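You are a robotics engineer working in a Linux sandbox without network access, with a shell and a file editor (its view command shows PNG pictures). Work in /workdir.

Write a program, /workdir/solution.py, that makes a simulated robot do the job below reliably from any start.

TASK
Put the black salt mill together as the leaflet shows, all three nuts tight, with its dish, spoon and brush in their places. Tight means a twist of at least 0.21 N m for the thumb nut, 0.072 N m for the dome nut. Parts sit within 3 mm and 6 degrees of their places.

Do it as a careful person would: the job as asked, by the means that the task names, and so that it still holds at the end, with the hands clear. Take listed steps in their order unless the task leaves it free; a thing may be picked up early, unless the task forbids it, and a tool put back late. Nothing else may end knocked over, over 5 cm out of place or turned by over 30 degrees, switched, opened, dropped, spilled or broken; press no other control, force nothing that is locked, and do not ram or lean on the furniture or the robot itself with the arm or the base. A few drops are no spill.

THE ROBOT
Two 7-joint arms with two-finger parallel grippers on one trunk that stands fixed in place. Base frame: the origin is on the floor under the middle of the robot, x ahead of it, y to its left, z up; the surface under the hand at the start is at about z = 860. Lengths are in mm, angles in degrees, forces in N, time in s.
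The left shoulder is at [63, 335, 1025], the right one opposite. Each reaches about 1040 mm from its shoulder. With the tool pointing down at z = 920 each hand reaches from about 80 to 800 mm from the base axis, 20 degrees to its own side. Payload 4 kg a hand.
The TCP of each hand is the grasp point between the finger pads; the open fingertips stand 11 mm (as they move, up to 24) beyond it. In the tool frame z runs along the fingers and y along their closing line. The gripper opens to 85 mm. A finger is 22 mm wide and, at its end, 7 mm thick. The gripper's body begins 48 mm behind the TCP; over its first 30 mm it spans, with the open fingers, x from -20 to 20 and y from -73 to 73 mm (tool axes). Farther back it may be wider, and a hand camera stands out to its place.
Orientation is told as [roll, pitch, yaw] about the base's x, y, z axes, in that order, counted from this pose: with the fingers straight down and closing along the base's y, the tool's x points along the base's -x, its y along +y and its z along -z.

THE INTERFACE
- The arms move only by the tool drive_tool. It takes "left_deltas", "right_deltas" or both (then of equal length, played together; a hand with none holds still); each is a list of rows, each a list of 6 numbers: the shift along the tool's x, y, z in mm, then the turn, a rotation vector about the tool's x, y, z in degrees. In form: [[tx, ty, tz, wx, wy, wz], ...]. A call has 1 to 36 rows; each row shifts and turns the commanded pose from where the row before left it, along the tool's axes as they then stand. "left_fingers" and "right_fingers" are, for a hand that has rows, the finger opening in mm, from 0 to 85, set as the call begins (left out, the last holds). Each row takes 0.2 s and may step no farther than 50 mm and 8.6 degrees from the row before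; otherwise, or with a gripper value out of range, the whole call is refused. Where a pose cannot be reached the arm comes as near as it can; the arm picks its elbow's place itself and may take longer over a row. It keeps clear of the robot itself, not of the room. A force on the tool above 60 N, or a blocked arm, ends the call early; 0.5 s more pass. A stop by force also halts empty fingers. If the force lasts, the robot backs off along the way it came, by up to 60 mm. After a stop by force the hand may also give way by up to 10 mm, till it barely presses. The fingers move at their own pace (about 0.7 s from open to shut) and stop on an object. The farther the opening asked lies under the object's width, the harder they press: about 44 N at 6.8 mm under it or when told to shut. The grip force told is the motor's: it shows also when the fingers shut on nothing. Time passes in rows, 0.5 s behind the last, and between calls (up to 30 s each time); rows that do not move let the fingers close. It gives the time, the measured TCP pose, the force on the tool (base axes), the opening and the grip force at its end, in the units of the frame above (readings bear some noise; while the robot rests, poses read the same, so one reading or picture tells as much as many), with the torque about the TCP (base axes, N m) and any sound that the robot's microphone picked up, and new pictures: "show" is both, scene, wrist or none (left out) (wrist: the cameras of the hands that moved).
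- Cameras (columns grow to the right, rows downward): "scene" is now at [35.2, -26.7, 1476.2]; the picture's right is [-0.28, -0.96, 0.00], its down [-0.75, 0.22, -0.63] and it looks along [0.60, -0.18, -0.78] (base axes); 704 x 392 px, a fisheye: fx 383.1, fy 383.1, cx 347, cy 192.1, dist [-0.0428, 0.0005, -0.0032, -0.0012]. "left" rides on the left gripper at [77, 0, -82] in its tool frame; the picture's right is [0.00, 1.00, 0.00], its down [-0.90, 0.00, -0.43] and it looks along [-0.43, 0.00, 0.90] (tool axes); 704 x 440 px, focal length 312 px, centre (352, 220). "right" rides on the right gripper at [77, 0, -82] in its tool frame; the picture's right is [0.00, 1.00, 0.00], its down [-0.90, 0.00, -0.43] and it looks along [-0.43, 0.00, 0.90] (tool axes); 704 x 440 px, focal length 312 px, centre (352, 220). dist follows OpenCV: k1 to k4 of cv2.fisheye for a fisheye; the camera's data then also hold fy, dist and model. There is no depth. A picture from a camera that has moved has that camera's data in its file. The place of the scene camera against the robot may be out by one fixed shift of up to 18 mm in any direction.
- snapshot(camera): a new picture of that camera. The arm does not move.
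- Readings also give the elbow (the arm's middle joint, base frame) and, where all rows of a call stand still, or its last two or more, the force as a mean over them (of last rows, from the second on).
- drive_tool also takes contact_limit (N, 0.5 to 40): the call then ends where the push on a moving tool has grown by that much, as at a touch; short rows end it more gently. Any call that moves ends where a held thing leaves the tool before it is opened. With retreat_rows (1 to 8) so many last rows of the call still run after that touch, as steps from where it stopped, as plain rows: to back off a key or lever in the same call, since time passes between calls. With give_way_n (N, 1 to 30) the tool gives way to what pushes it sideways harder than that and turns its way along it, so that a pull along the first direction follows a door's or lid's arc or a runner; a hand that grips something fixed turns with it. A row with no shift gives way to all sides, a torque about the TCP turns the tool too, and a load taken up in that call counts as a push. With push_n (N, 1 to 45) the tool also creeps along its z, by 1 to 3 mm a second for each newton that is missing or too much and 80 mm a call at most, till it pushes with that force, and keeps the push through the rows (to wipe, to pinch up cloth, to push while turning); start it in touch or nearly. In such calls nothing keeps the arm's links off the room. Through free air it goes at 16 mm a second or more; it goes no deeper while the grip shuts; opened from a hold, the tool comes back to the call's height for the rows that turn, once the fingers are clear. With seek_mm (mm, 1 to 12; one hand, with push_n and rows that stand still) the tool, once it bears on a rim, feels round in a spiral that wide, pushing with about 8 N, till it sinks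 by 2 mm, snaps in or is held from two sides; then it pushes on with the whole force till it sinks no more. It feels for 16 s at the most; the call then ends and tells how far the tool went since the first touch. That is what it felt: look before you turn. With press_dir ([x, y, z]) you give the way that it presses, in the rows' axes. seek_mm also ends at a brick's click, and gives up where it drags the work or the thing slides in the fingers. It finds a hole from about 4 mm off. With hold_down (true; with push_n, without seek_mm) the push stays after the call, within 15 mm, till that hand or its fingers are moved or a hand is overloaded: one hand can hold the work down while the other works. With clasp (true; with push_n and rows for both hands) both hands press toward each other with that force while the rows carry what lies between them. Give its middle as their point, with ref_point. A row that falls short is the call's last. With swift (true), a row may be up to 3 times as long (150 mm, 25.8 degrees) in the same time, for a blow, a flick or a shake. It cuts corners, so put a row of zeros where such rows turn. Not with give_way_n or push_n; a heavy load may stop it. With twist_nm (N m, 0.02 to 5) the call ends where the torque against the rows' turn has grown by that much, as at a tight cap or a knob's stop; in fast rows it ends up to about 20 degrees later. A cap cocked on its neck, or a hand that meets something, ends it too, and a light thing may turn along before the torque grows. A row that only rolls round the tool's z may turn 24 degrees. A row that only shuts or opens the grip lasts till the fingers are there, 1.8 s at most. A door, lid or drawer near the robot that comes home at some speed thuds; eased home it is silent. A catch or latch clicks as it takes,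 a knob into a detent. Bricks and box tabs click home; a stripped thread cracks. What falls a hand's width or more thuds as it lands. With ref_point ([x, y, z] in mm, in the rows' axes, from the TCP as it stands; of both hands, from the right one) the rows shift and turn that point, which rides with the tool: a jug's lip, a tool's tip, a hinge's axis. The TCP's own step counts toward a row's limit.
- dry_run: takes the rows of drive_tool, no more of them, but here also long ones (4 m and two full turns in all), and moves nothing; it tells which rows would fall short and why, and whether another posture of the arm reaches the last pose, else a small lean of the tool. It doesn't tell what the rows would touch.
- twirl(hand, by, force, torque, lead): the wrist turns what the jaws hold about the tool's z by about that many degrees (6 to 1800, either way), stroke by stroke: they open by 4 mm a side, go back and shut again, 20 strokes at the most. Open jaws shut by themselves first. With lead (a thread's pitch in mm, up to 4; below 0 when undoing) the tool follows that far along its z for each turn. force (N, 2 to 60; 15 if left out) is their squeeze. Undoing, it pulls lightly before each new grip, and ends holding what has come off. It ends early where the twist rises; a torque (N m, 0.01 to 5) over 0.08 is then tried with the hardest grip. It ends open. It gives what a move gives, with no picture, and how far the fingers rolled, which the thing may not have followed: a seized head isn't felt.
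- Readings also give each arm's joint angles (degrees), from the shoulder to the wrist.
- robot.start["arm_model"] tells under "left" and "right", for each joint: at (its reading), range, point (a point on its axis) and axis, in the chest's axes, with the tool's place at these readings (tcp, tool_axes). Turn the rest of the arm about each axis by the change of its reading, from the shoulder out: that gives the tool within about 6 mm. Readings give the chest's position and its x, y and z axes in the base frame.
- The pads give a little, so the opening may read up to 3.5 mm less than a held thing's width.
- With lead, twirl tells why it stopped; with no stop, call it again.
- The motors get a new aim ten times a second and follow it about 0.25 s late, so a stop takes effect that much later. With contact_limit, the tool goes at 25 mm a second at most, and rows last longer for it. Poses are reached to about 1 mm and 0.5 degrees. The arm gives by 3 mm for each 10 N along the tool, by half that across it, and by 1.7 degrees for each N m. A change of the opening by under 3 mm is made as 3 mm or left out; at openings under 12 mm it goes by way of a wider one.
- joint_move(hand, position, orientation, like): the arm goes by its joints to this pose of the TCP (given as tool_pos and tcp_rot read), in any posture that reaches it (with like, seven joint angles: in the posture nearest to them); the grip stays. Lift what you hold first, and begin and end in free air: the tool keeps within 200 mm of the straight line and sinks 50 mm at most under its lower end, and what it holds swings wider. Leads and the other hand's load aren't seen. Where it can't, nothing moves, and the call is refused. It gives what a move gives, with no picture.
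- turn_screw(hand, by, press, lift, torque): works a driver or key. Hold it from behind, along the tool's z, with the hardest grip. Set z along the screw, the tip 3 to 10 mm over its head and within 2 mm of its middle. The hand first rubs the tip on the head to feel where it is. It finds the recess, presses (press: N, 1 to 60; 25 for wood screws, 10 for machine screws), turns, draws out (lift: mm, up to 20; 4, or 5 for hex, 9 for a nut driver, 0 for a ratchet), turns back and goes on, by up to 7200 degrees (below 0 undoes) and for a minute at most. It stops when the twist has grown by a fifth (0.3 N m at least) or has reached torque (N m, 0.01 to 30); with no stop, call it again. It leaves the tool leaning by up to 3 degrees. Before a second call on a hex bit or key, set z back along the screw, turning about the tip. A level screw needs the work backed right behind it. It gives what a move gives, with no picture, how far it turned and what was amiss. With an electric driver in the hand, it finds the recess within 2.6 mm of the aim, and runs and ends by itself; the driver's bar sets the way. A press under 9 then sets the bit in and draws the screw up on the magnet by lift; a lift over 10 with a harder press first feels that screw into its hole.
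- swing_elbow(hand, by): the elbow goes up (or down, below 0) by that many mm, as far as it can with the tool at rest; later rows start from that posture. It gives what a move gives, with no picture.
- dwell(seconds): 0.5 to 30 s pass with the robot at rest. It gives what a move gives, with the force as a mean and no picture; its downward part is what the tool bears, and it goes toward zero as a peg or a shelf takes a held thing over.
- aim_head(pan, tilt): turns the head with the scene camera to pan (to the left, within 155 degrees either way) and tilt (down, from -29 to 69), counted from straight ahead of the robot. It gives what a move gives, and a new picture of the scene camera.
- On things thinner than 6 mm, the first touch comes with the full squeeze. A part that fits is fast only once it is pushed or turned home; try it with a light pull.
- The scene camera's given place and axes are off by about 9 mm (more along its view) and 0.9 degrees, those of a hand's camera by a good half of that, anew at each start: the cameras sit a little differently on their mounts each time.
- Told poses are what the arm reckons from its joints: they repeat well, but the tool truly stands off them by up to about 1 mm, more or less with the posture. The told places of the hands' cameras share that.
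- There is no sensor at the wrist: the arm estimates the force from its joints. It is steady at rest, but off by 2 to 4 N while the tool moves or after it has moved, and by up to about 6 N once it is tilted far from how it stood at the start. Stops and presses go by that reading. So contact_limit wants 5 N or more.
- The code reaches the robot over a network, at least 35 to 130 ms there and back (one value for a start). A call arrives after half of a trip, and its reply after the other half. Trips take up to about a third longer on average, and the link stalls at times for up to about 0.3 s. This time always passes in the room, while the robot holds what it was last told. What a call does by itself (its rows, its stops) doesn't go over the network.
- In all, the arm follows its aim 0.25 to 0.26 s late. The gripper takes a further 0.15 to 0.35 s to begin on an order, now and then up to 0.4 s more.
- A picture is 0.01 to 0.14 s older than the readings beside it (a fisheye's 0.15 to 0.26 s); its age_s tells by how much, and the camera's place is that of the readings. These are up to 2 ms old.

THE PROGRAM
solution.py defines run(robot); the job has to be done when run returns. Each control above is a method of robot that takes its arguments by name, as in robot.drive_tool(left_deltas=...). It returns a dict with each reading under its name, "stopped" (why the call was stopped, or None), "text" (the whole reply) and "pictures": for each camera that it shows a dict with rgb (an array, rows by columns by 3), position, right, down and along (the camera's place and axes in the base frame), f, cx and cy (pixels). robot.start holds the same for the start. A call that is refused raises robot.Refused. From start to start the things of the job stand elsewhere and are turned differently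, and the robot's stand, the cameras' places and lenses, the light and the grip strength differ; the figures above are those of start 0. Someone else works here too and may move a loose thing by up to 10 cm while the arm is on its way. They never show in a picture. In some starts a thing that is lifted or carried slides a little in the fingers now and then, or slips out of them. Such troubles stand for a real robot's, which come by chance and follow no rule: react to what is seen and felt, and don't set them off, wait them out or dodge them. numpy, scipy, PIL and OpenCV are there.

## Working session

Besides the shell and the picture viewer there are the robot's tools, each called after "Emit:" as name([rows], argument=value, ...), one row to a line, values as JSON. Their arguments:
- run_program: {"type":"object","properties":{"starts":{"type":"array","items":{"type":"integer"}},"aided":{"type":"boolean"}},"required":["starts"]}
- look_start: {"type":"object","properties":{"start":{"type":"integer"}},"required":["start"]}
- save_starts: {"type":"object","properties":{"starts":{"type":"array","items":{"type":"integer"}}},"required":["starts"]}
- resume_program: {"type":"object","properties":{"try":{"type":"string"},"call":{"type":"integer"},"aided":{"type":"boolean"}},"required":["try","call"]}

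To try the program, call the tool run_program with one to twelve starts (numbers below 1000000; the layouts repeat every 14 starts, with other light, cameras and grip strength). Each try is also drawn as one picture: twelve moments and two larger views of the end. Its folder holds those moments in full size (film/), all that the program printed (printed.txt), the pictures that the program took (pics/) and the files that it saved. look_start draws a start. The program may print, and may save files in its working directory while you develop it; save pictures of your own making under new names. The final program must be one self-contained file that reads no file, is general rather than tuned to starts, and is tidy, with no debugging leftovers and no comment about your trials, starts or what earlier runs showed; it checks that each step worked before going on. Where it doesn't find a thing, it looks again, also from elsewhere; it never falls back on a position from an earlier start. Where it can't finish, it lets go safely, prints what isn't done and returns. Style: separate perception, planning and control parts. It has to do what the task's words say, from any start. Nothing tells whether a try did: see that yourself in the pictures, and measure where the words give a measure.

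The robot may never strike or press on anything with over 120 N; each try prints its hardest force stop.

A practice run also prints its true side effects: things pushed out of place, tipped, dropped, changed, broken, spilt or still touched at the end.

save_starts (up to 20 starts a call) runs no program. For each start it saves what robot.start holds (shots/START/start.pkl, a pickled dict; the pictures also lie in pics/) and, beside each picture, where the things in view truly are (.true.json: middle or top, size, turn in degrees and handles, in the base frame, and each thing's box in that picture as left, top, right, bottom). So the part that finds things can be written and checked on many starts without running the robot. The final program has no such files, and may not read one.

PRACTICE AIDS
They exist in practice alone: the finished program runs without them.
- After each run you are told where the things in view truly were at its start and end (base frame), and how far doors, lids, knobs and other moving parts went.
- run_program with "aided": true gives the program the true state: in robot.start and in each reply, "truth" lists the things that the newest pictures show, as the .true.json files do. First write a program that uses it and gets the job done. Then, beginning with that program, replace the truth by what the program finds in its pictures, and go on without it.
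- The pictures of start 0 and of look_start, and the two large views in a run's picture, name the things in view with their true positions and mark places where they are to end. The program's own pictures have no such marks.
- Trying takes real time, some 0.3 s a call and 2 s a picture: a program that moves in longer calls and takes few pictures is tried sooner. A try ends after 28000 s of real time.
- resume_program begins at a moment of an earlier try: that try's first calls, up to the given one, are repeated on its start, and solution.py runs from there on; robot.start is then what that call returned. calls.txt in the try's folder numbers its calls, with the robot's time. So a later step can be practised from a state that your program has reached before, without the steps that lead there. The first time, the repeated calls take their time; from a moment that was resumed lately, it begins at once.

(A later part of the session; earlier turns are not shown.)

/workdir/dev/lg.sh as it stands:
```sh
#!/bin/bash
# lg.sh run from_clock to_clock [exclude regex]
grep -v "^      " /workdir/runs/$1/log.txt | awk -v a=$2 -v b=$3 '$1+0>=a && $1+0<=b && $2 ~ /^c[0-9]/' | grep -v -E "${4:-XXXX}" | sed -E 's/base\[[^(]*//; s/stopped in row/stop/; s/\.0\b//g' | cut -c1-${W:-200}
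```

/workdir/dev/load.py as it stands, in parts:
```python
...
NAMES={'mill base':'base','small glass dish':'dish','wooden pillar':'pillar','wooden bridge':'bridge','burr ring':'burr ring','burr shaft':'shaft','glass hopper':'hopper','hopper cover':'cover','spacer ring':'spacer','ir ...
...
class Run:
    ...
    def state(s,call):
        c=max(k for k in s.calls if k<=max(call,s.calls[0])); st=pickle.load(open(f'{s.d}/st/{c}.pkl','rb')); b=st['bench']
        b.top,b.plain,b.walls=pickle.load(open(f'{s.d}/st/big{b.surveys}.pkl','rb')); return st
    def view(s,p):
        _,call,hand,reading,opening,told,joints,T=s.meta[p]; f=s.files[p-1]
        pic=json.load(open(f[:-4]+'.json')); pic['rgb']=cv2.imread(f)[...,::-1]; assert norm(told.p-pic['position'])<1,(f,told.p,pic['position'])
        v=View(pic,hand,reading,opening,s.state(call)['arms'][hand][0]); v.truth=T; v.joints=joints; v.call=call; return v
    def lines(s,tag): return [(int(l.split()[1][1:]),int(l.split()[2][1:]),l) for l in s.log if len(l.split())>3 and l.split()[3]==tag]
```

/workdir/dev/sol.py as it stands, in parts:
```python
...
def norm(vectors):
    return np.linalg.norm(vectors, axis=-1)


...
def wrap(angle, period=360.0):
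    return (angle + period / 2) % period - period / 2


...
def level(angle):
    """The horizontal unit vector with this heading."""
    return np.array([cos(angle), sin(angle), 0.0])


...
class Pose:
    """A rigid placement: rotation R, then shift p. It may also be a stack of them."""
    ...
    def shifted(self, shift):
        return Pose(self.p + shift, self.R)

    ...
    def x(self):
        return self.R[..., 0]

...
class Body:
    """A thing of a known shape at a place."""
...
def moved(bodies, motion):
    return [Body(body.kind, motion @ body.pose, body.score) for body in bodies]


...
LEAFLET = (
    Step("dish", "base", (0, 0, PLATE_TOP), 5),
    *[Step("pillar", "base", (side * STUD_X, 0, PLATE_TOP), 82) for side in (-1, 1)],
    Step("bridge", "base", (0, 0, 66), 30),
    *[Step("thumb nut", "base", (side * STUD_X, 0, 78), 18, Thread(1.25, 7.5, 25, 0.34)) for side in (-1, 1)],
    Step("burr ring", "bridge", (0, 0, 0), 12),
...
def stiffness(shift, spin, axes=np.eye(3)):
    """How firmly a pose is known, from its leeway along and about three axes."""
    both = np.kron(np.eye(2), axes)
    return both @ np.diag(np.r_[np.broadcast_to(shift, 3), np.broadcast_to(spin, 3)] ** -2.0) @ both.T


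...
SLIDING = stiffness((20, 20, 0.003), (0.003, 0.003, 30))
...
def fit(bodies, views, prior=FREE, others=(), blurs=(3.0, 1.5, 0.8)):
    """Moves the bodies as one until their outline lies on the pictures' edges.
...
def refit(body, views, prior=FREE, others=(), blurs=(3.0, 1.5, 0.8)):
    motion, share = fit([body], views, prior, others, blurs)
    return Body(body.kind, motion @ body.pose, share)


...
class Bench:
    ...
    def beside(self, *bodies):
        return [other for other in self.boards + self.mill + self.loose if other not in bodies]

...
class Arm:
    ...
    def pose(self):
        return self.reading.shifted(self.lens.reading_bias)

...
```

```bash
cd /workdir; sed -n '37,45p;145,153p' /tmp/top.txt | cut -c1-90; for s in 4 10; do echo == $s; dev/lg.sh 015_start$s 130 260 "pre|LOCATE|mill"| head -18;  W=700 dev/lg.sh 015_start$s 400 1100 | grep -E " (TW|T0|R|R0|R1|END|SOUND) " | cut -d' ' -f4- | sed 's/the twist at the wrist rose to the torque asked for/ROSE/' | tr '\n' ';' | sed 's/TW/\nTW/g; s/R[01]/\n&/g'; echo; done; grep TEXT runs/015_start4/log.txt | cut -c1-900
```

```text
MiB Mem :   3987.2 total,   2583.3 free,   1307.9 used,    326.4 buff/cache     
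MiB Swap:      0.0 total,      0.0 free,      0.0 used.   2679.3 avail Mem 

  PID USER      PR  NI    VIRT    RES    SHR S  %CPU  %MEM     TIME+ COMMAND
    1 root      10 -10   67848  15208   9884 S   0.0   0.4   1:00.50 process_a+
    2 root      20   0       0      0      0 S   0.0   0.0   0:00.00 kthreadd
    3 root      20   0       0      0      0 S   0.0   0.0   0:00.00 pool_work+
    4 root       0 -20       0      0      0 I   0.0   0.0   0:00.00 kworker/R+
    5 root       0 -20       0      0      0 I   0.0   0.0   0:00.00 kworker/R+
MiB Mem :   3987.2 total,   2541.5 free,   1334.1 used,    342.6 buff/cache     
MiB Swap:      0.0 total,      0.0 free,      0.0 used.   2653.1 avail Mem 

  PID USER      PR  NI    VIRT    RES    SHR S  %CPU  %MEM     TIME+ COMMAND
 4778 agent     20   0  908668 561844  56992 R  98.6  13.8   1:22.43 python3.13
    1 root      10 -10   67860  15236   9884 S   0.0   0.4   1:03.33 process_a+
    2 root      20   0       0      0      0 S   0.0   0.0   0:00.00 kthreadd
    3 root      20   0       0      0      0 S   0.0   0.0   0:00.00 pool_work+
    4 root       0 -20       0      0      0 I   0.0   0.0   0:00.00 kworker/R+
== 4
152 c120 p29 PLAN spoon left w4.3 g1.6 | [593 477 969] l0 w[75 0 -100] o16 c1 | [581 134 979] l-0 w[76 0 -72] o16 c0.1 ->tilt0
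169 c129 p31   gripped 4 4.3 | off[-0.85 0.7 -0.52] F[2.4 1.5 -0.7] w4 
169 c130 p32   taken hold-plan[0.87 0.23 -0.52] [0.12 -0.03 0] seen-hold[1.3 -0.06 -2.8] -1.5
177 c135 p33   slide [0.6 0.6 0.6 0.6 0.6] [1.6 0.01 -2.2] 0.12 0.75
177 c135 p33   hover 0.74 (true d[1 -1 -1] t0 y-92) | off[-0.3 0.84 -0.48] F[1.1 0.1 -0.9] w4 
183 c138 p34   slide [0.58 0.52 0.5 0.51 0.58] [0.76 -0.01 -0.74] 0.69 0.83
183 c138 p34   hover 0.71 (true d[1 -1 -1] t0 y-92) | off[-1.2 1.1 -1.3] F[0.3 -0.2 0.6] w4 
188 c141 p34   down 0.8 [-0.4 0.77 0.8] | off[-0.4 0.77 0] F[0.1 0.1 0.1] w4 stop 14 (left hand
192 c145 p34   dry left hand would fall short: row 5, 6 (row 5: joint 1 at its end (1 is at the shoulder); short by 3 mm and 2 degrees; another posture of the arm reaches the last pose)
192 c145 p34 NO ROUTE left True [579.7 122.7 987.5] [168 -55 99.9 66.3 54.1 95.9 37.1] left hand would fall short: row 5, 6 (row 5: joint 1 at its end (1 is at the shoulder); short by 3 mm and 2 degre
221 c158 p36   seated 0.48 [0.21 -0.1 -0.14] 0.16
221 c158 p36 CONFIRM spoon True spoon[580.1 133.8 928] t0 y-90.7 s0.47 (true d[-0 0 -1] t0 y-90)
235 c171 p39 PLAN brush left w17.6 g2 | [600 413 970] l-0 w[74 0 21] o16 c0 | [577 44 980] l-0 w[81 0 -33] o16 c0 ->tilt0
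249 c180 p41   gripped 18 17.6 | off[0.93 -0.03 0.25] F[0.9 0.6 0.8] w18 
249 c181 p42   taken hold-plan[-0.92 -0.11 0.43] [-0.01 -0.09 0] seen-hold[-0.03 0 0.42] 0.61
258 c186 p43   slide [0.51 0.51 0.33 0.51 0.51] [1.3 0.02 -2.4] -1.4 0.76
258 c186 p43   hover 0.66 (true d[0 -0 -1] t0 y-92) | off[0.25 -0.49 0.26] F[0 1.3 -1.3] w18 
  T0 [[527 159 952] 147 0] [{'name': 'thumb nut', 'centre': [583, 365, 885], 'size': [30, 30, 14], 'yaw': -85, 'tilt': 0, 'foot_top_z': [878, 892]} {'name': 'thumb nut', 'centre': [527, 159, 952], 'size': [30, 30, 14], 'yaw': 147, 'tilt': 0, 'foot_top_z': [945, 959]}];  
TW 1800 0.1 930 None [[527 159 949] -64 0];  
TW 1800 0.1 710 None [[527 159 947] -55 0];  
TW 1800 0.1 502 ROSE [[527 159 945] 144 0];  
TW 60 0.1 0 ROSE [[527 159 945] 143 0];  
R0 [-0.21 0.18 -0.03] [[527 159 945] 143 0];  R 0 158.9 50 ;  R 1 158 130 [[527 159 945] 142 0];  R 2 157.2 230 ;  
R1 [-0.12 0.05 0.03] [[527 159 945] 142 0];  
TW 60 0.21 2 ROSE [[527 159 945] 136 0];  
TW 60 0.21 1 ROSE [[527 159 945] 132 0];  
TW 60 0.34 1 ROSE [[527 159 945] 131 0];  
TW 60 0.34 0 ROSE [[527 159 945] 130 0];  
TW 60 0.34 60 None [[527 159 945] 130 0];  
TW 120 0.34 1 ROSE [[527 159 945] 129 0];  
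R0 [0.21 0.08 -0.07] [[527 159 945] 129 0];  R 0 159.3 170 ;  R 1 158.5 280 [[527 159 945] 129 0];  R 2 157.2 120 ;  R 3 156.3 20 [[527 159 945] 129 0];  R 4 155.4 280 ;  R 5 154.3 270 [[527 159 945] 129 0];  R 6 153.2 170 ;  R 7 152.2 150 [[527 159 945] 129 0];  R 8 151.2 100 ;  R 9 150.2 210 [[527 159 945] 129 0];  R 10 149 -40 ;  R 11 147.8 -120 [[527 159 945] 129 0];  R 12 147.3 60 ;  R 13 146.3 60 [[527 159 945] 129 0];  
R1 [-0.16 0.1 -0.02] [[527 159 945] 129 0];  
TW 120 0.5 1 ROSE [[527 159 945] 129 0];  
TW 120 0.7 120 None [[527 159 945] 128 0];  
TW 120 1 120 None [[527 159 945] 127 0];  
TW 120 1.4 120 None [[527 159 945] 126 0];END real 1020.9 68.2 779;
== 10
145 c120 p29 PLAN spoon left w4.3 g1.6 | [644 342 969] l5 w[78 -5 -87] o16 c0.9 | [623 5 979] l5 w[81 -1 -13] o16 c0.3 ->tilt0
161 c129 p31   gripped 4.2 4.3 | off[-0.04 -0.17 0.42] F[-0.3 -0.3 0] w4.2 
161 c130 p32   taken hold-plan[0.55 0.22 0.08] [-0.12 -0.09 -0.01] seen-hold[1.8 -0.03 -3.8] -2.1
169 c135 p33   slide [0.61 0.61 0.61 0.6 0.63] [1.5 0.06 -1.6] 0.55 0.96
169 c135 p33   hover 0.73 (true d[-0 1 -1] t0 y-44) | off[-1.2 -0.62 0.44] F[0.3 1 -1.3] w4.2 
175 c138 p34   slide [0.58 0.59 0.48 0.47 0.59] [2.1 0.06 -2.3] 0.59 1.2
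175 c138 p34   hover 0.69 (true d[-0 1 -1] t0 y-44) | off[-0.61 -0.22 1.5] F[-0.2 -0.4 0.3] w4.2 
180 c141 p34   down 0.99 [-1.1 0 0.99] | off[0 0 0] F[1.3 1.1 5.7] w4.2 
194 c152 p36   seated 0.63 [-0.38 -0.22 0.74] 0.57
194 c152 p36 CONFIRM spoon True spoon[621.9 3.7 927.9] t0 y-42.5 s0.54 (true d[0 0 -1] t0 y-41)
208 c165 p39 PLAN brush left w17.6 g2 | [641 272 969] l20 w[59 18 51] o16 c1.3 | [683 -57 979] l20 w[66 7 15] o16 c1.3 ->tilt0
222 c174 p41   gripped 17.9 17.6 | off[0.59 0.86 0.96] F[0.4 0.2 0.3] w17.9 
222 c175 p42   taken hold-plan[-0.97 0.14 0.49] [-0.24 -0.15 -0.09] seen-hold[0.68 -0.02 -1.5] -0.8
230 c180 p43   slide [0.42 0.43 0.36 0.42 0.43] [-0.13 0.08 0.44] 0.45 0.41
230 c180 p43   hover 0.68 (true d[-1 1 -1] t0 y-44) | off[0.37 0.06 -0.35] F[0.1 1.2 -0.9] w17.9 
235 c183 p44   slide [0.42 0.42 0.29 0.42 0.42] [0.41 0.06 -0.41] 0.26 0.32
235 c183 p44   hover 0.68 (true d[-1 1 -1] t0 y-44) | off[0.6 0.56 0.98] F[2 0.3 -0.4] w17.9 
241 c186 p44   down 0.58 [0.5 0.37 0.58] | off[0.5 0.37 4.6] F[-0.3 0.7 3.9] w17.9 
  T0 [[568 -19 952] -80 0] [{'name': 'thumb nut', 'centre': [568, -19, 952], 'size': [30, 30, 14], 'yaw': -80, 'tilt': 0, 'foot_top_z': [945, 959]} {'name': 'thumb nut', 'centre': [486, 347, 885], 'size': [30, 30, 14], 'yaw': -36, 'tilt': 0, 'foot_top_z': [878, 892]}];  
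TW 1800 0.1 900 None [[568 -19 949] 105 0];  
TW 1800 0.1 710 None [[568 -19 947] 116 0];  
TW 1800 0.1 552 ROSE [[568 -19 945] -81 0];  
TW 60 0.1 1 ROSE [[568 -19 945] -82 0];  
R0 [0.05 0.12 -0.09] [[568 -19 945] -82 0];  R 0 -149.5 270 ;  
R1 [0.04 0.02 0.12] [[568 -19 945] -82 0];  
TW 60 0.21 2 ROSE [[568 -19 945] -86 0];  
TW 60 0.21 2 ROSE [[568 -19 945] -89 0];  
TW 60 0.34 1 ROSE [[568 -19 945] -92 0];  
TW 60 0.34 2 ROSE [[568 -19 945] -94 0];  
TW 60 0.34 1 ROSE [[568 -19 945] -94 0];  
TW 120 0.34 22 ROSE [[568 -19 945] -95 0];  
R0 [-0.13 -0.26 0.23] [[568 -19 945] -95 0];  R 0 -149 240 ;  R 1 -150.1 170 [[568 -19 945] -95 0];  R 2 -150.9 150 ;  R 3 -152.1 100 [[568 -19 945] -95 0];  R 4 -153.1 200 ;  R 5 -154.2 210 [[568 -19 945] -96 0];  R 6 -155.2 0 ;  R 7 -156.1 -70 [[568 -19 945] -96 0];  R 8 -157.2 -60 ;  R 9 -158.3 40 [[568 -19 945] -96 0];  R 10 -159.1 20 ;  R 11 -160.4 120 [[568 -19 945] -96 0];  R 12 -161.3 60 ;  R 13 -162.2 20 [[568 -19 945] -96 0];  
R1 [-0.17 0.05 -0.02] [[568 -19 945] -96 0];  
TW 120 0.5 120 None [[568 -19 945] -96 0];  
TW 120 0.7 120 None [[568 -19 945] -97 0];  
TW 120 1 120 None [[568 -19 945] -98 0];  
TW 120 1.4 120 None [[568 -19 945] -98 0];END real 1178.8 109 816;
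730 c399 p91   TEXT clock: 728.4 ; left_tool_pos: [527.0, 160.2, 968.8] ; left_tcp_rot: [-0.3, -0.7, 38.8] ; left_wrist_force: [0.0, 0.2, -0.8] ; left_mean force: [-0.03, 0.12, -0.77] ; left_wrist_torque: [-0.1, 0.02, -0.08] ; left_opening: 44.0 ; left_finger_force: 0.1 ; left_joint angles: [-1.6, 33.4, -36.4, 82.1, 20.9, 70.6, 104.1] ; left_elbow: [288.2, 343.1, 1378.1] ; right_tool_pos: [370.0, -430.2, 1130.1] ; right_tcp_rot: [0.1, 0.1, -150.2] ; right_wrist_force: [0.5, -0.7, 2.5] ; right_mean force: [0.45, -0.75, 2.45] ; right_wrist_torque: [0.16, -0.03, 0.03] ; right_opening: 85.2 ; right_finger_force: 0.0 ; right_joint angles: [-5.9, 1.1, 12.6, 89.9, -0.3, 88.8, 48.3] ; right_elbow: [69.0, -336.1, 1445.0] ; chest position: [0.0, -0.0, 1024.7] ; chest axes: [[1.0, 0.0, 0.0], [0.0, 1.0, 0.0], [0.0, 0.0, 1.0]] ; head pan, tilt: [8.9, 51.0] ; fingers rolled: 502.0 ; strokes: 5 ; stopp
```

```bash
cd /workdir/dev
cat > t23.py <<'E'
from load import *
for name in sys.argv[1:]:
    r=Run(name); out=[]
    conf=[(c,p,l) for c,p,l in r.lines('CONFIRM') if ' nut True' in l]
    for c2,p2,l2 in r.lines('TIGHT'):
        c,p,l=[x for x in conf if x[0]<c2][-1]
        kind='dome nut' if 'dome' in l else 'thumb nut'; at=np.array(l.split('[')[1].split(']')[0].split(),float)
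        def yaw(p,kind):
            for q in (p,p-1):
                T=[t for t in r.meta[q][7] if NAMES[t['name']]==kind and norm(at-t['centre'])<40]
                if T: return T[0]['yaw']
            return np.nan
        d=yaw(p,kind)-yaw(p2,kind)
        if kind=='dome nut': d-=yaw(p,'crank')-yaw(p2,'crank')
        out.append(f"{kind[0]} {wrap(d):.0f}")
    print(name,out,[l.split()[4:6] for c,p,l in r.lines('gripped')][:0])
E
python t23.py 014_start{4,9,3,6}
```

```text
014_start4 ['t 18', 't 15', 'd nan'] []
014_start9 ['t 15', 't 16', 'd nan'] []
014_start3 ['t 16', 't 15', 'd 29'] []
014_start6 ['t 14', 't 16', 'd nan'] []
```

```bash
cd /workdir; cat src/20_solids.py; cat dev/t9.py dev/t13.py
```

```text
# =============================================================================
# Shapes
# =============================================================================
# A solid gives its edges as rows of (point, tangent, normal, other normal,
# sharp) and its skin as rows of (point, normal, material).

WALNUT, BLACK, BRASS, STEEL, GLASS, PALE, TABLE = range(7)


def spread(length, step):
    """Evenly spaced fractions of a length, about one step apart."""
    count = max(1, round(length / step))
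    return (np.arange(count) + 0.5) / count


class Lathe:
    """A solid of revolution. The (radius, height) outline runs counter-clockwise."""

    FACET = 10.0
    SHARP = 40.0

    def __init__(self, material, outline, at=(0, 0)):
        self.material = material
        self.outline = np.array(outline, float)
        self.at = np.array([*at, 0.0])
        self.sides = np.roll(self.outline, -1, 0) - self.outline
        self.normals = unit(self.sides[:, ::-1] * [1, -1])

    @staticmethod
    def _spin(pair, angles):
        return np.c_[pair[0] * cos(angles), pair[0] * sin(angles), np.full(len(angles), pair[1])]

    def edges(self, step):
        rows = []
        facets = np.arange(0, 360, self.FACET)
        for corner, side, normal, before in zip(self.outline, self.sides, self.normals,
                                                np.roll(self.normals, 1, 0)):
            if corner[0] > 0:
                a = 360 * spread(2 * np.pi * corner[0], step)
                sharp = np.full(len(a), angle_between(normal, before) > self.SHARP)
                rows.append(np.c_[self._spin(corner, a) + self.at, self._spin((1, 0), a + 90),
                                  self._spin(before, a), self._spin(normal, a), sharp])
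            if side[1] and corner[0] + side[0] / 2 > 0:
                for part in spread(norm(side), step):
                    rows.append(np.c_[self._spin(corner + part * side, facets) + self.at,
                                      self._spin(unit(side), facets),
                                      self._spin(normal, facets - self.FACET / 2),
                                      self._spin(normal, facets + self.FACET / 2), 0 * facets])
        return np.vstack(rows)

    def skin(self, step):
        rows = []
        for corner, side, normal in zip(self.outline, self.sides, self.normals):
            for point in corner + spread(norm(side), step)[:, None] * side:
                if point[0] > 0:
                    a = 360 * spread(2 * np.pi * point[0], step)
                    rows.append(np.c_[self._spin(point, a) + self.at, self._spin(normal, a),
                                      np.full(len(a), self.material)])
        return np.vstack(rows)

    def contains(self, points):
        radius, height = norm(points[:, :2] - self.at[:2]), points[:, 2]
        inside = np.zeros(len(points), bool)
        for (r, z), (dr, dz) in zip(self.outline, self.sides):
            if dz:
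                inside ^= ((z > height) != (z + dz > height)) & (radius < r + (height - z) * dr / dz)
        return inside


def tube(material, outer, inner, bottom, top, at=(0, 0)):
    return Lathe(material, [(inner, bottom), (outer, bottom), (outer, top), (inner, top)], at)


class Block:
    """A box along the axes; each hole is a solid cut out of it from face to face.

    Rounded edges show farther inside, by the bevel.
    """

    def __init__(self, material, low, high, holes=(), bevel=0.2):
        self.material, self.bevel = material, bevel
        self.middle = (np.array(high) + low) / 2
        self.half = (np.array(high) - low) / 2
        self.holes = holes

    def edges(self, step):
        rows = []
        for (a, b, c), s, t in itertools.product(((X, Y, Z), (Y, Z, X), (Z, X, Y)), (-1, 1), (-1, 1)):
            along = 2 * spread(2 * self.half @ a, step)[:, None] - 1
            points = self.middle + (self.half - self.bevel) * (along * a + s * b + t * c)
            rows.append(np.c_[points, np.tile([*a, *(s * b), *(t * c), 1], (len(points), 1))])
        for hole in self.holes:
            rims = hole.edges(step)
            rims = rims[np.abs(rims[:, 5]) < 0.5]
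            rims[:, [6, 7, 9, 10]] *= -1
            rows.append(rims)
        return np.vstack(rows)

    def skin(self, step):
        rows = []
        for axis, sign in itertools.product(range(3), (-1, 1)):
            spans = [[sign] if k == axis else 2 * spread(2 * self.half[k], step) - 1 for k in range(3)]
            points = self.middle + self.half * grid(*spans)
            normal = sign * np.eye(3)[axis]
            points = points[self.contains(points - 0.1 * normal)]
            rows.append(np.c_[points, np.tile([*normal, self.material], (len(points), 1))])
        return np.vstack(rows)

    def contains(self, points):
        inside = (np.abs(points - self.middle) < self.half).all(1)
        for hole in self.holes:
            inside &= ~hole.contains(points)
        return inside


class Warped:
    """A solid that is stretched and turned by a matrix, then shifted."""

    def __init__(self, solid, matrix, shift):
        self.solid, self.material = solid, solid.material
        self.matrix, self.inverse, self.shift = np.array(matrix, float), np.linalg.inv(matrix), shift

    def edges(self, step):
        rows = self.solid.edges(step)
        return np.c_[rows[:, :3] @ self.matrix.T + self.shift, unit(rows[:, 3:6] @ self.matrix.T),
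                     unit(rows[:, 6:9] @ self.inverse), unit(rows[:, 9:12] @ self.inverse), rows[:, 12]]

    def skin(self, step):
        rows = self.solid.skin(step)
        return np.c_[rows[:, :3] @ self.matrix.T + self.shift, unit(rows[:, 3:6] @ self.inverse), rows[:, 6]]

    def contains(self, points):
        return self.solid.contains((points - self.shift) @ self.inverse.T)


class Shape:
    """The solids of one thing, in its own frame: z up from the middle of its foot.

    It looks the same after a turn by its period about z (0 if it is round), and upside
    down if it is reversible. Its own hole in a board takes it in by the depth sunk.
    """

    def __init__(self, *solids, step=2.0, period=0, reversible=False, sunk=0):
        self.solids, self.material = solids, solids[0].material
        self.step, self.period, self.reversible, self.sunk = step, period, reversible, sunk

    def _uncovered(self, rows_of, outward):
        kept = []
        for solid in self.solids:
            rows = rows_of(solid)
            for other in self.solids:
                if other is not solid:
                    rows = rows[~other.contains(rows[:, :3] + 0.7 * outward(rows))]
            kept.append(rows)
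        return np.vstack(kept)

    @cached_property
    def edges(self):
        return self._uncovered(lambda s: s.edges(self.step), lambda r: unit(r[:, 6:9] + r[:, 9:12]))

    @cached_property
    def skin(self):
        return self._uncovered(lambda s: s.skin(1.5 * self.step), lambda r: r[:, 3:6])

    @cached_property
    def cloud(self):
        return np.vstack([self.skin[:, :3], self.edges[self.edges[:, 12] > 0, :3]])

    @cached_property
    def low(self):
        return self.edges[:, :3].min(0)

    @cached_property
    def high(self):
        return self.edges[:, :3].max(0)

    @cached_property
    def middle(self):
        return (self.low + self.high) / 2

    @cached_property
    def radius(self):
        return norm(self.cloud - self.middle).max()

    @cached_property
    def _voxels(self):
        cell = self.step / 3
        counts = np.ceil((self.high - self.low) / cell).astype(int)
        centres = self.low + cell * (grid(*map(np.arange, counts)) + 0.5)
        filled = np.zeros(len(centres), bool)
        for solid in self.solids:
            if solid.material != GLASS:
                filled |= solid.contains(centres)
        return cell, np.pad(filled.reshape(counts), 1)

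    def hides(self, points, eye):
        """Which points the opaque solids hide from the eye (all in the shape's frame)."""
        cell, filled = self._voxels
        rays = unit(eye - points)
        enter, leave = box_span(points - self.middle, rays, (self.high - self.low) / 2)
        enter, leave = np.maximum(enter, 1.0), np.minimum(leave, norm(eye - points))
        hidden = enter < leave
        if hidden.any():
            length = (leave - enter)[hidden]
            depth = enter[hidden, None] + length[:, None] * spread(length.max(), self.step)
            cells = (points[hidden, None] + depth[..., None] * rays[hidden, None] - self.low) / cell + 1
            hidden[hidden] = filled[tuple(cells.astype(int).T)].any(0)
        return hidden

    def outline(self, eye):
        """The edges that show from the eye, and which of them border on the background."""
        edges = self.edges
        sight = eye - edges[:, :3]
        first, second = dot(edges[:, 6:9], sight) > 0, dot(edges[:, 9:12], sight) > 0
        shown = (first != second) | (first & (edges[:, 12] > 0))
        edges, rim = edges[shown], (first != second)[shown]
        lifted = edges[:, :3] + 0.4 * self.step * unit(edges[:, 6:9] + edges[:, 9:12])
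        free = ~self.hides(lifted, eye)
        return edges[free], rim[free]

    def face(self, eye):
        """The skin that shows from the eye."""
        skin = self.skin[dot(self.skin[:, 3:6], unit(eye - self.skin[:, :3])) > 0.3]
        return skin[~self.hides(skin[:, :3] + 0.4 * self.step * skin[:, 3:6], eye)]


def box_span(origins, rays, half):
    """How far along each ray it enters and leaves a box about the origin."""
    rays = np.where(np.abs(rays) < 1e-9, 1e-9, rays)
    a, b = (-half - origins) / rays, (half - origins) / rays
    return np.minimum(a, b).max(-1), np.maximum(a, b).min(-1)


def box_gap(points, half):
    """How far each point is from a box about the origin; below zero inside it."""
    beyond = np.abs(points) - half
    return norm(np.maximum(beyond, 0)) + np.minimum(beyond.max(-1), 0)


from load import *
def ok(c,t): return NAMES[t['name']]==c.kind and norm((c.middle-t['centre'])[:2])<9 and (abs(c.tilt-t['tilt'])<12 or c.shape.reversible and abs(180-c.tilt-t['tilt'])<12)
for s in map(int,sys.argv[1:]):
    V,m,l,e=survey_views(s); V=V[:26 if s==13 else 22]; t0=time.time()
    B=Bench(); B.survey(V); F=B.loose; T=truth(s)
    pickle.dump(B,open(f'cache/bench{s}.pkl','wb'))
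    print(s,round(time.time()-t0),round(B.table,1),len(F),'missed',[(t['name'],t['centre'],t['tilt']) for t in T[1:] if t['name']!='mill base' and not any(ok(c,t) for c in F)],'extra',[(c.kind,c.middle.round().tolist(),round(c.tilt),round(float(c.score),2)) for c in F if not any(ok(c,t) for t in T)],'spoon yaw',[round(wrap(heading(c.pose.x)-t['yaw'])) for c in F for t in T if ok(c,t) and c.kind=='spoon'],flush=True)
from load import *
# offline planning of whole jobs
for s in map(int,sys.argv[1:]):
    B=bench(s); T0=time.time()
    for st in LEAFLET:
        for k in range(5):
            c=[b for b in B.loose if b.kind==st.kind]
            if not c: break
            b=min(c,key=lambda b:not b.upright); t0=time.time(); P=Planner(B,b,REACH,lambda *a:True)
            g=B.part(st.guide); seats=[B.seat(st)@Pose(R=turn(a*Z)) for a in range(0,360,90 if st.kind=='crank' else 360)]
            p=P.to_seat(seats); direct=bool(p); p=p or P.aside()
            if not direct or p.cost>9 or time.time()-t0>8: print(s,st.kind,round(b.tilt),'D' if direct else 'A',f'{time.time()-t0:.0f}s',tell(p),flush=True)
            B.loose.remove(b)
            if direct or not p: break
            B.loose.insert(0,Body(b.kind,p.target))
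        B.mounted[st]=Body(st.kind,B.seat(st))
    print(s,'total',round(time.time()-T0))
```

```bash
cd /workdir/dev; cat > t24.py <<'E'
from load import *
# power of mill tracking: true share vs displaced share ; seated scores present vs absent
rng=np.random.default_rng(0)
for name in sys.argv[1:]:
    r=Run(name); A=[];B=[]
    for tag,n in (('hover',1),('mill',2)):
        A=[];B=[]
        for c,p,l in r.lines(tag)[::2]:
            st=r.state(c); b=st['bench']; V=[r.view(q) for q in range(p-n+1,p+1)]; load=st['arms'][V[0].hand][1]
            oth=[Body(load.kind,V[0].tool@load.hold)] if load else []
            A.append(float(l.split()[4]))
            for d in (15,30,80):
                M=Pose(d*level(rng.uniform(0,360))); m,s=fit(moved(b.mill,M),V,SLIDING,oth)
                if norm((m@M)(b.base.pose.p)-b.base.pose.p)>3: B.append(s)
        print(name,tag,'true',np.sort(A)[:5],'false',np.sort(B)[::-1][:8],np.median(B).round(2))
    conf=r.lines('CONFIRM'); out=[]
    for (c0,p0,l0),(c,p,l),step in zip(conf,conf[1:],LEAFLET[1:]):
        b=r.state(c)['bench']; body=b.mounted[step]; oth=b.beside(body)
        f=lambda p,dz:refit(Body(step.kind,body.pose.shifted(dz*Z)),[r.view(p-1),r.view(p)],stiffness(2,4),oth)
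        fs=[f(p,dz) for dz in (0,-5,-10,5,10)]
        out.append(f"{step.kind} {fs[0].score:.2f} abs {f(p0,0).score:.2f} off {max([x.score for x in fs if norm(x.middle-fs[0].middle)>2.5],default=0):.2f}")
    print('; '.join(out))
E
export OMP_NUM_THREADS=1 OPENBLAS_NUM_THREADS=1; python t24.py 014_start{4,9} > /tmp/a & python t24.py 014_start{3,6}; wait; cat /tmp/a
```

```text
014_start3 hover true [0.48 0.5  0.53 0.54 0.55] false [0.2  0.17 0.16 0.16 0.15 0.14 0.13 0.13] 0.08
014_start3 mill true [0.43 0.45 0.45 0.48 0.49] false [0.23 0.2  0.17 0.1  0.1  0.09 0.07 0.07] 0.06
pillar 0.60 abs 0.06 off 0.45; pillar 0.60 abs 0.00 off 0.40; bridge 0.66 abs 0.09 off 0.34; thumb nut 0.68 abs 0.08 off 0.31; thumb nut 0.70 abs 0.00 off 0.26; burr ring 0.67 abs 0.11 off 0.24; shaft 0.52 abs 0.11 off 0.28; hopper 0.49 abs 0.11 off 0.37; cover 0.62 abs 0.30 off 0.39; spacer 0.63 abs 0.13 off 0.30; crank 0.60 abs 0.10 off 0.22; grip 0.63 abs 0.09 off 0.23; dome nut 0.61 abs 0.09 off 0.30
014_start6 hover true [0.47 0.47 0.47 0.53 0.53] false [0.26 0.25 0.17 0.17 0.16 0.14 0.13 0.13] 0.06
014_start6 mill true [0.44 0.45 0.45 0.45 0.48] false [0.21 0.13 0.11 0.1  0.08 0.07 0.07 0.07] 0.06
pillar 0.51 abs 0.05 off 0.32; pillar 0.67 abs 0.00 off 0.47; bridge 0.63 abs 0.09 off 0.31; thumb nut 0.61 abs 0.10 off 0.25; thumb nut 0.63 abs 0.00 off 0.22; burr ring 0.63 abs 0.14 off 0.20; shaft 0.45 abs 0.10 off 0.30; hopper 0.42 abs 0.07 off 0.33; cover 0.54 abs 0.25 off 0.31; spacer 0.52 abs 0.10 off 0.29; crank 0.54 abs 0.09 off 0.27; grip 0.56 abs 0.09 off 0.24; dome nut 0.52 abs 0.14 off 0.21
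014_start4 hover true [0.47 0.5  0.53 0.55 0.55] false [0.24 0.22 0.2  0.18 0.17 0.14 0.14 0.13] 0.07
014_start4 mill true [0.44 0.45 0.46 0.47 0.47] false [0.21 0.18 0.16 0.14 0.08 0.08 0.08 0.07] 0.06
pillar 0.53 abs 0.07 off 0.36; pillar 0.58 abs 0.08 off 0.40; bridge 0.68 abs 0.09 off 0.32; thumb nut 0.66 abs 0.10 off 0.25; thumb nut 0.69 abs 0.13 off 0.36; burr ring 0.64 abs 0.09 off 0.21; shaft 0.55 abs 0.09 off 0.36; hopper 0.49 abs 0.08 off 0.36; cover 0.58 abs 0.27 off 0.39; spacer 0.60 abs 0.10 off 0.30; crank 0.57 abs 0.10 off 0.26; grip 0.54 abs 0.10 off 0.13; dome nut 0.61 abs 0.10 off 0.26; spoon 0.47 abs 0.08 off 0.00; brush 0.47 abs 0.12 off 0.25
014_start9 hover true [0.47 0.48 0.48 0.49 0.5 ] false [0.34 0.23 0.21 0.2  0.19 0.18 0.18 0.15] 0.06
014_start9 mill true [0.41 0.44 0.45 0.48 0.52] false [0.21 0.2  0.15 0.12 0.1  0.1  0.08 0.07] 0.05
pillar 0.60 abs 0.06 off 0.40; pillar 0.52 abs 0.04 off 0.46; bridge 0.75 abs 0.05 off 0.25; thumb nut 0.63 abs 0.11 off 0.26; thumb nut 0.73 abs 0.11 off 0.28; burr ring 0.59 abs 0.15 off 0.20; shaft 0.45 abs 0.10 off 0.32; hopper 0.43 abs 0.07 off 0.32; cover 0.55 abs 0.28 off 0.37; spacer 0.45 abs 0.10 off 0.29; crank 0.52 abs 0.09 off 0.24; grip 0.57 abs 0.14 off 0.12; dome nut 0.55 abs 0.14 off 0.21; spoon 0.61 abs 0.10 off 0.26
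```

```bash
cd /workdir && wc -l src/* && cat dev/build.sh
```

```text
    17 src/00_head.py
   117 src/10_geometry.py
   239 src/20_solids.py
   129 src/22_parts.py
    76 src/25_gripper.py
   229 src/30_camera.py
    86 src/34_fit.py
   118 src/36_bench.py
   256 src/38_detect.py
   176 src/39_bench.py
   171 src/40_reach.py
   277 src/44_grasp.py
    59 src/46_nuts.py
   154 src/60_arm.py
   395 src/70_job.py
  2499 total
#!/bin/bash
# build.sh -> dev build with tracing; build.sh final -> clean file
cd /workdir; cat src/*.py dev/trace.py > dev/sol.py
if [ "$1" = final ]; then cat src/*.py | grep -v '^ *DEV(' > solution.py; else cat dev/sol.py "$@" > solution.py; fi
```

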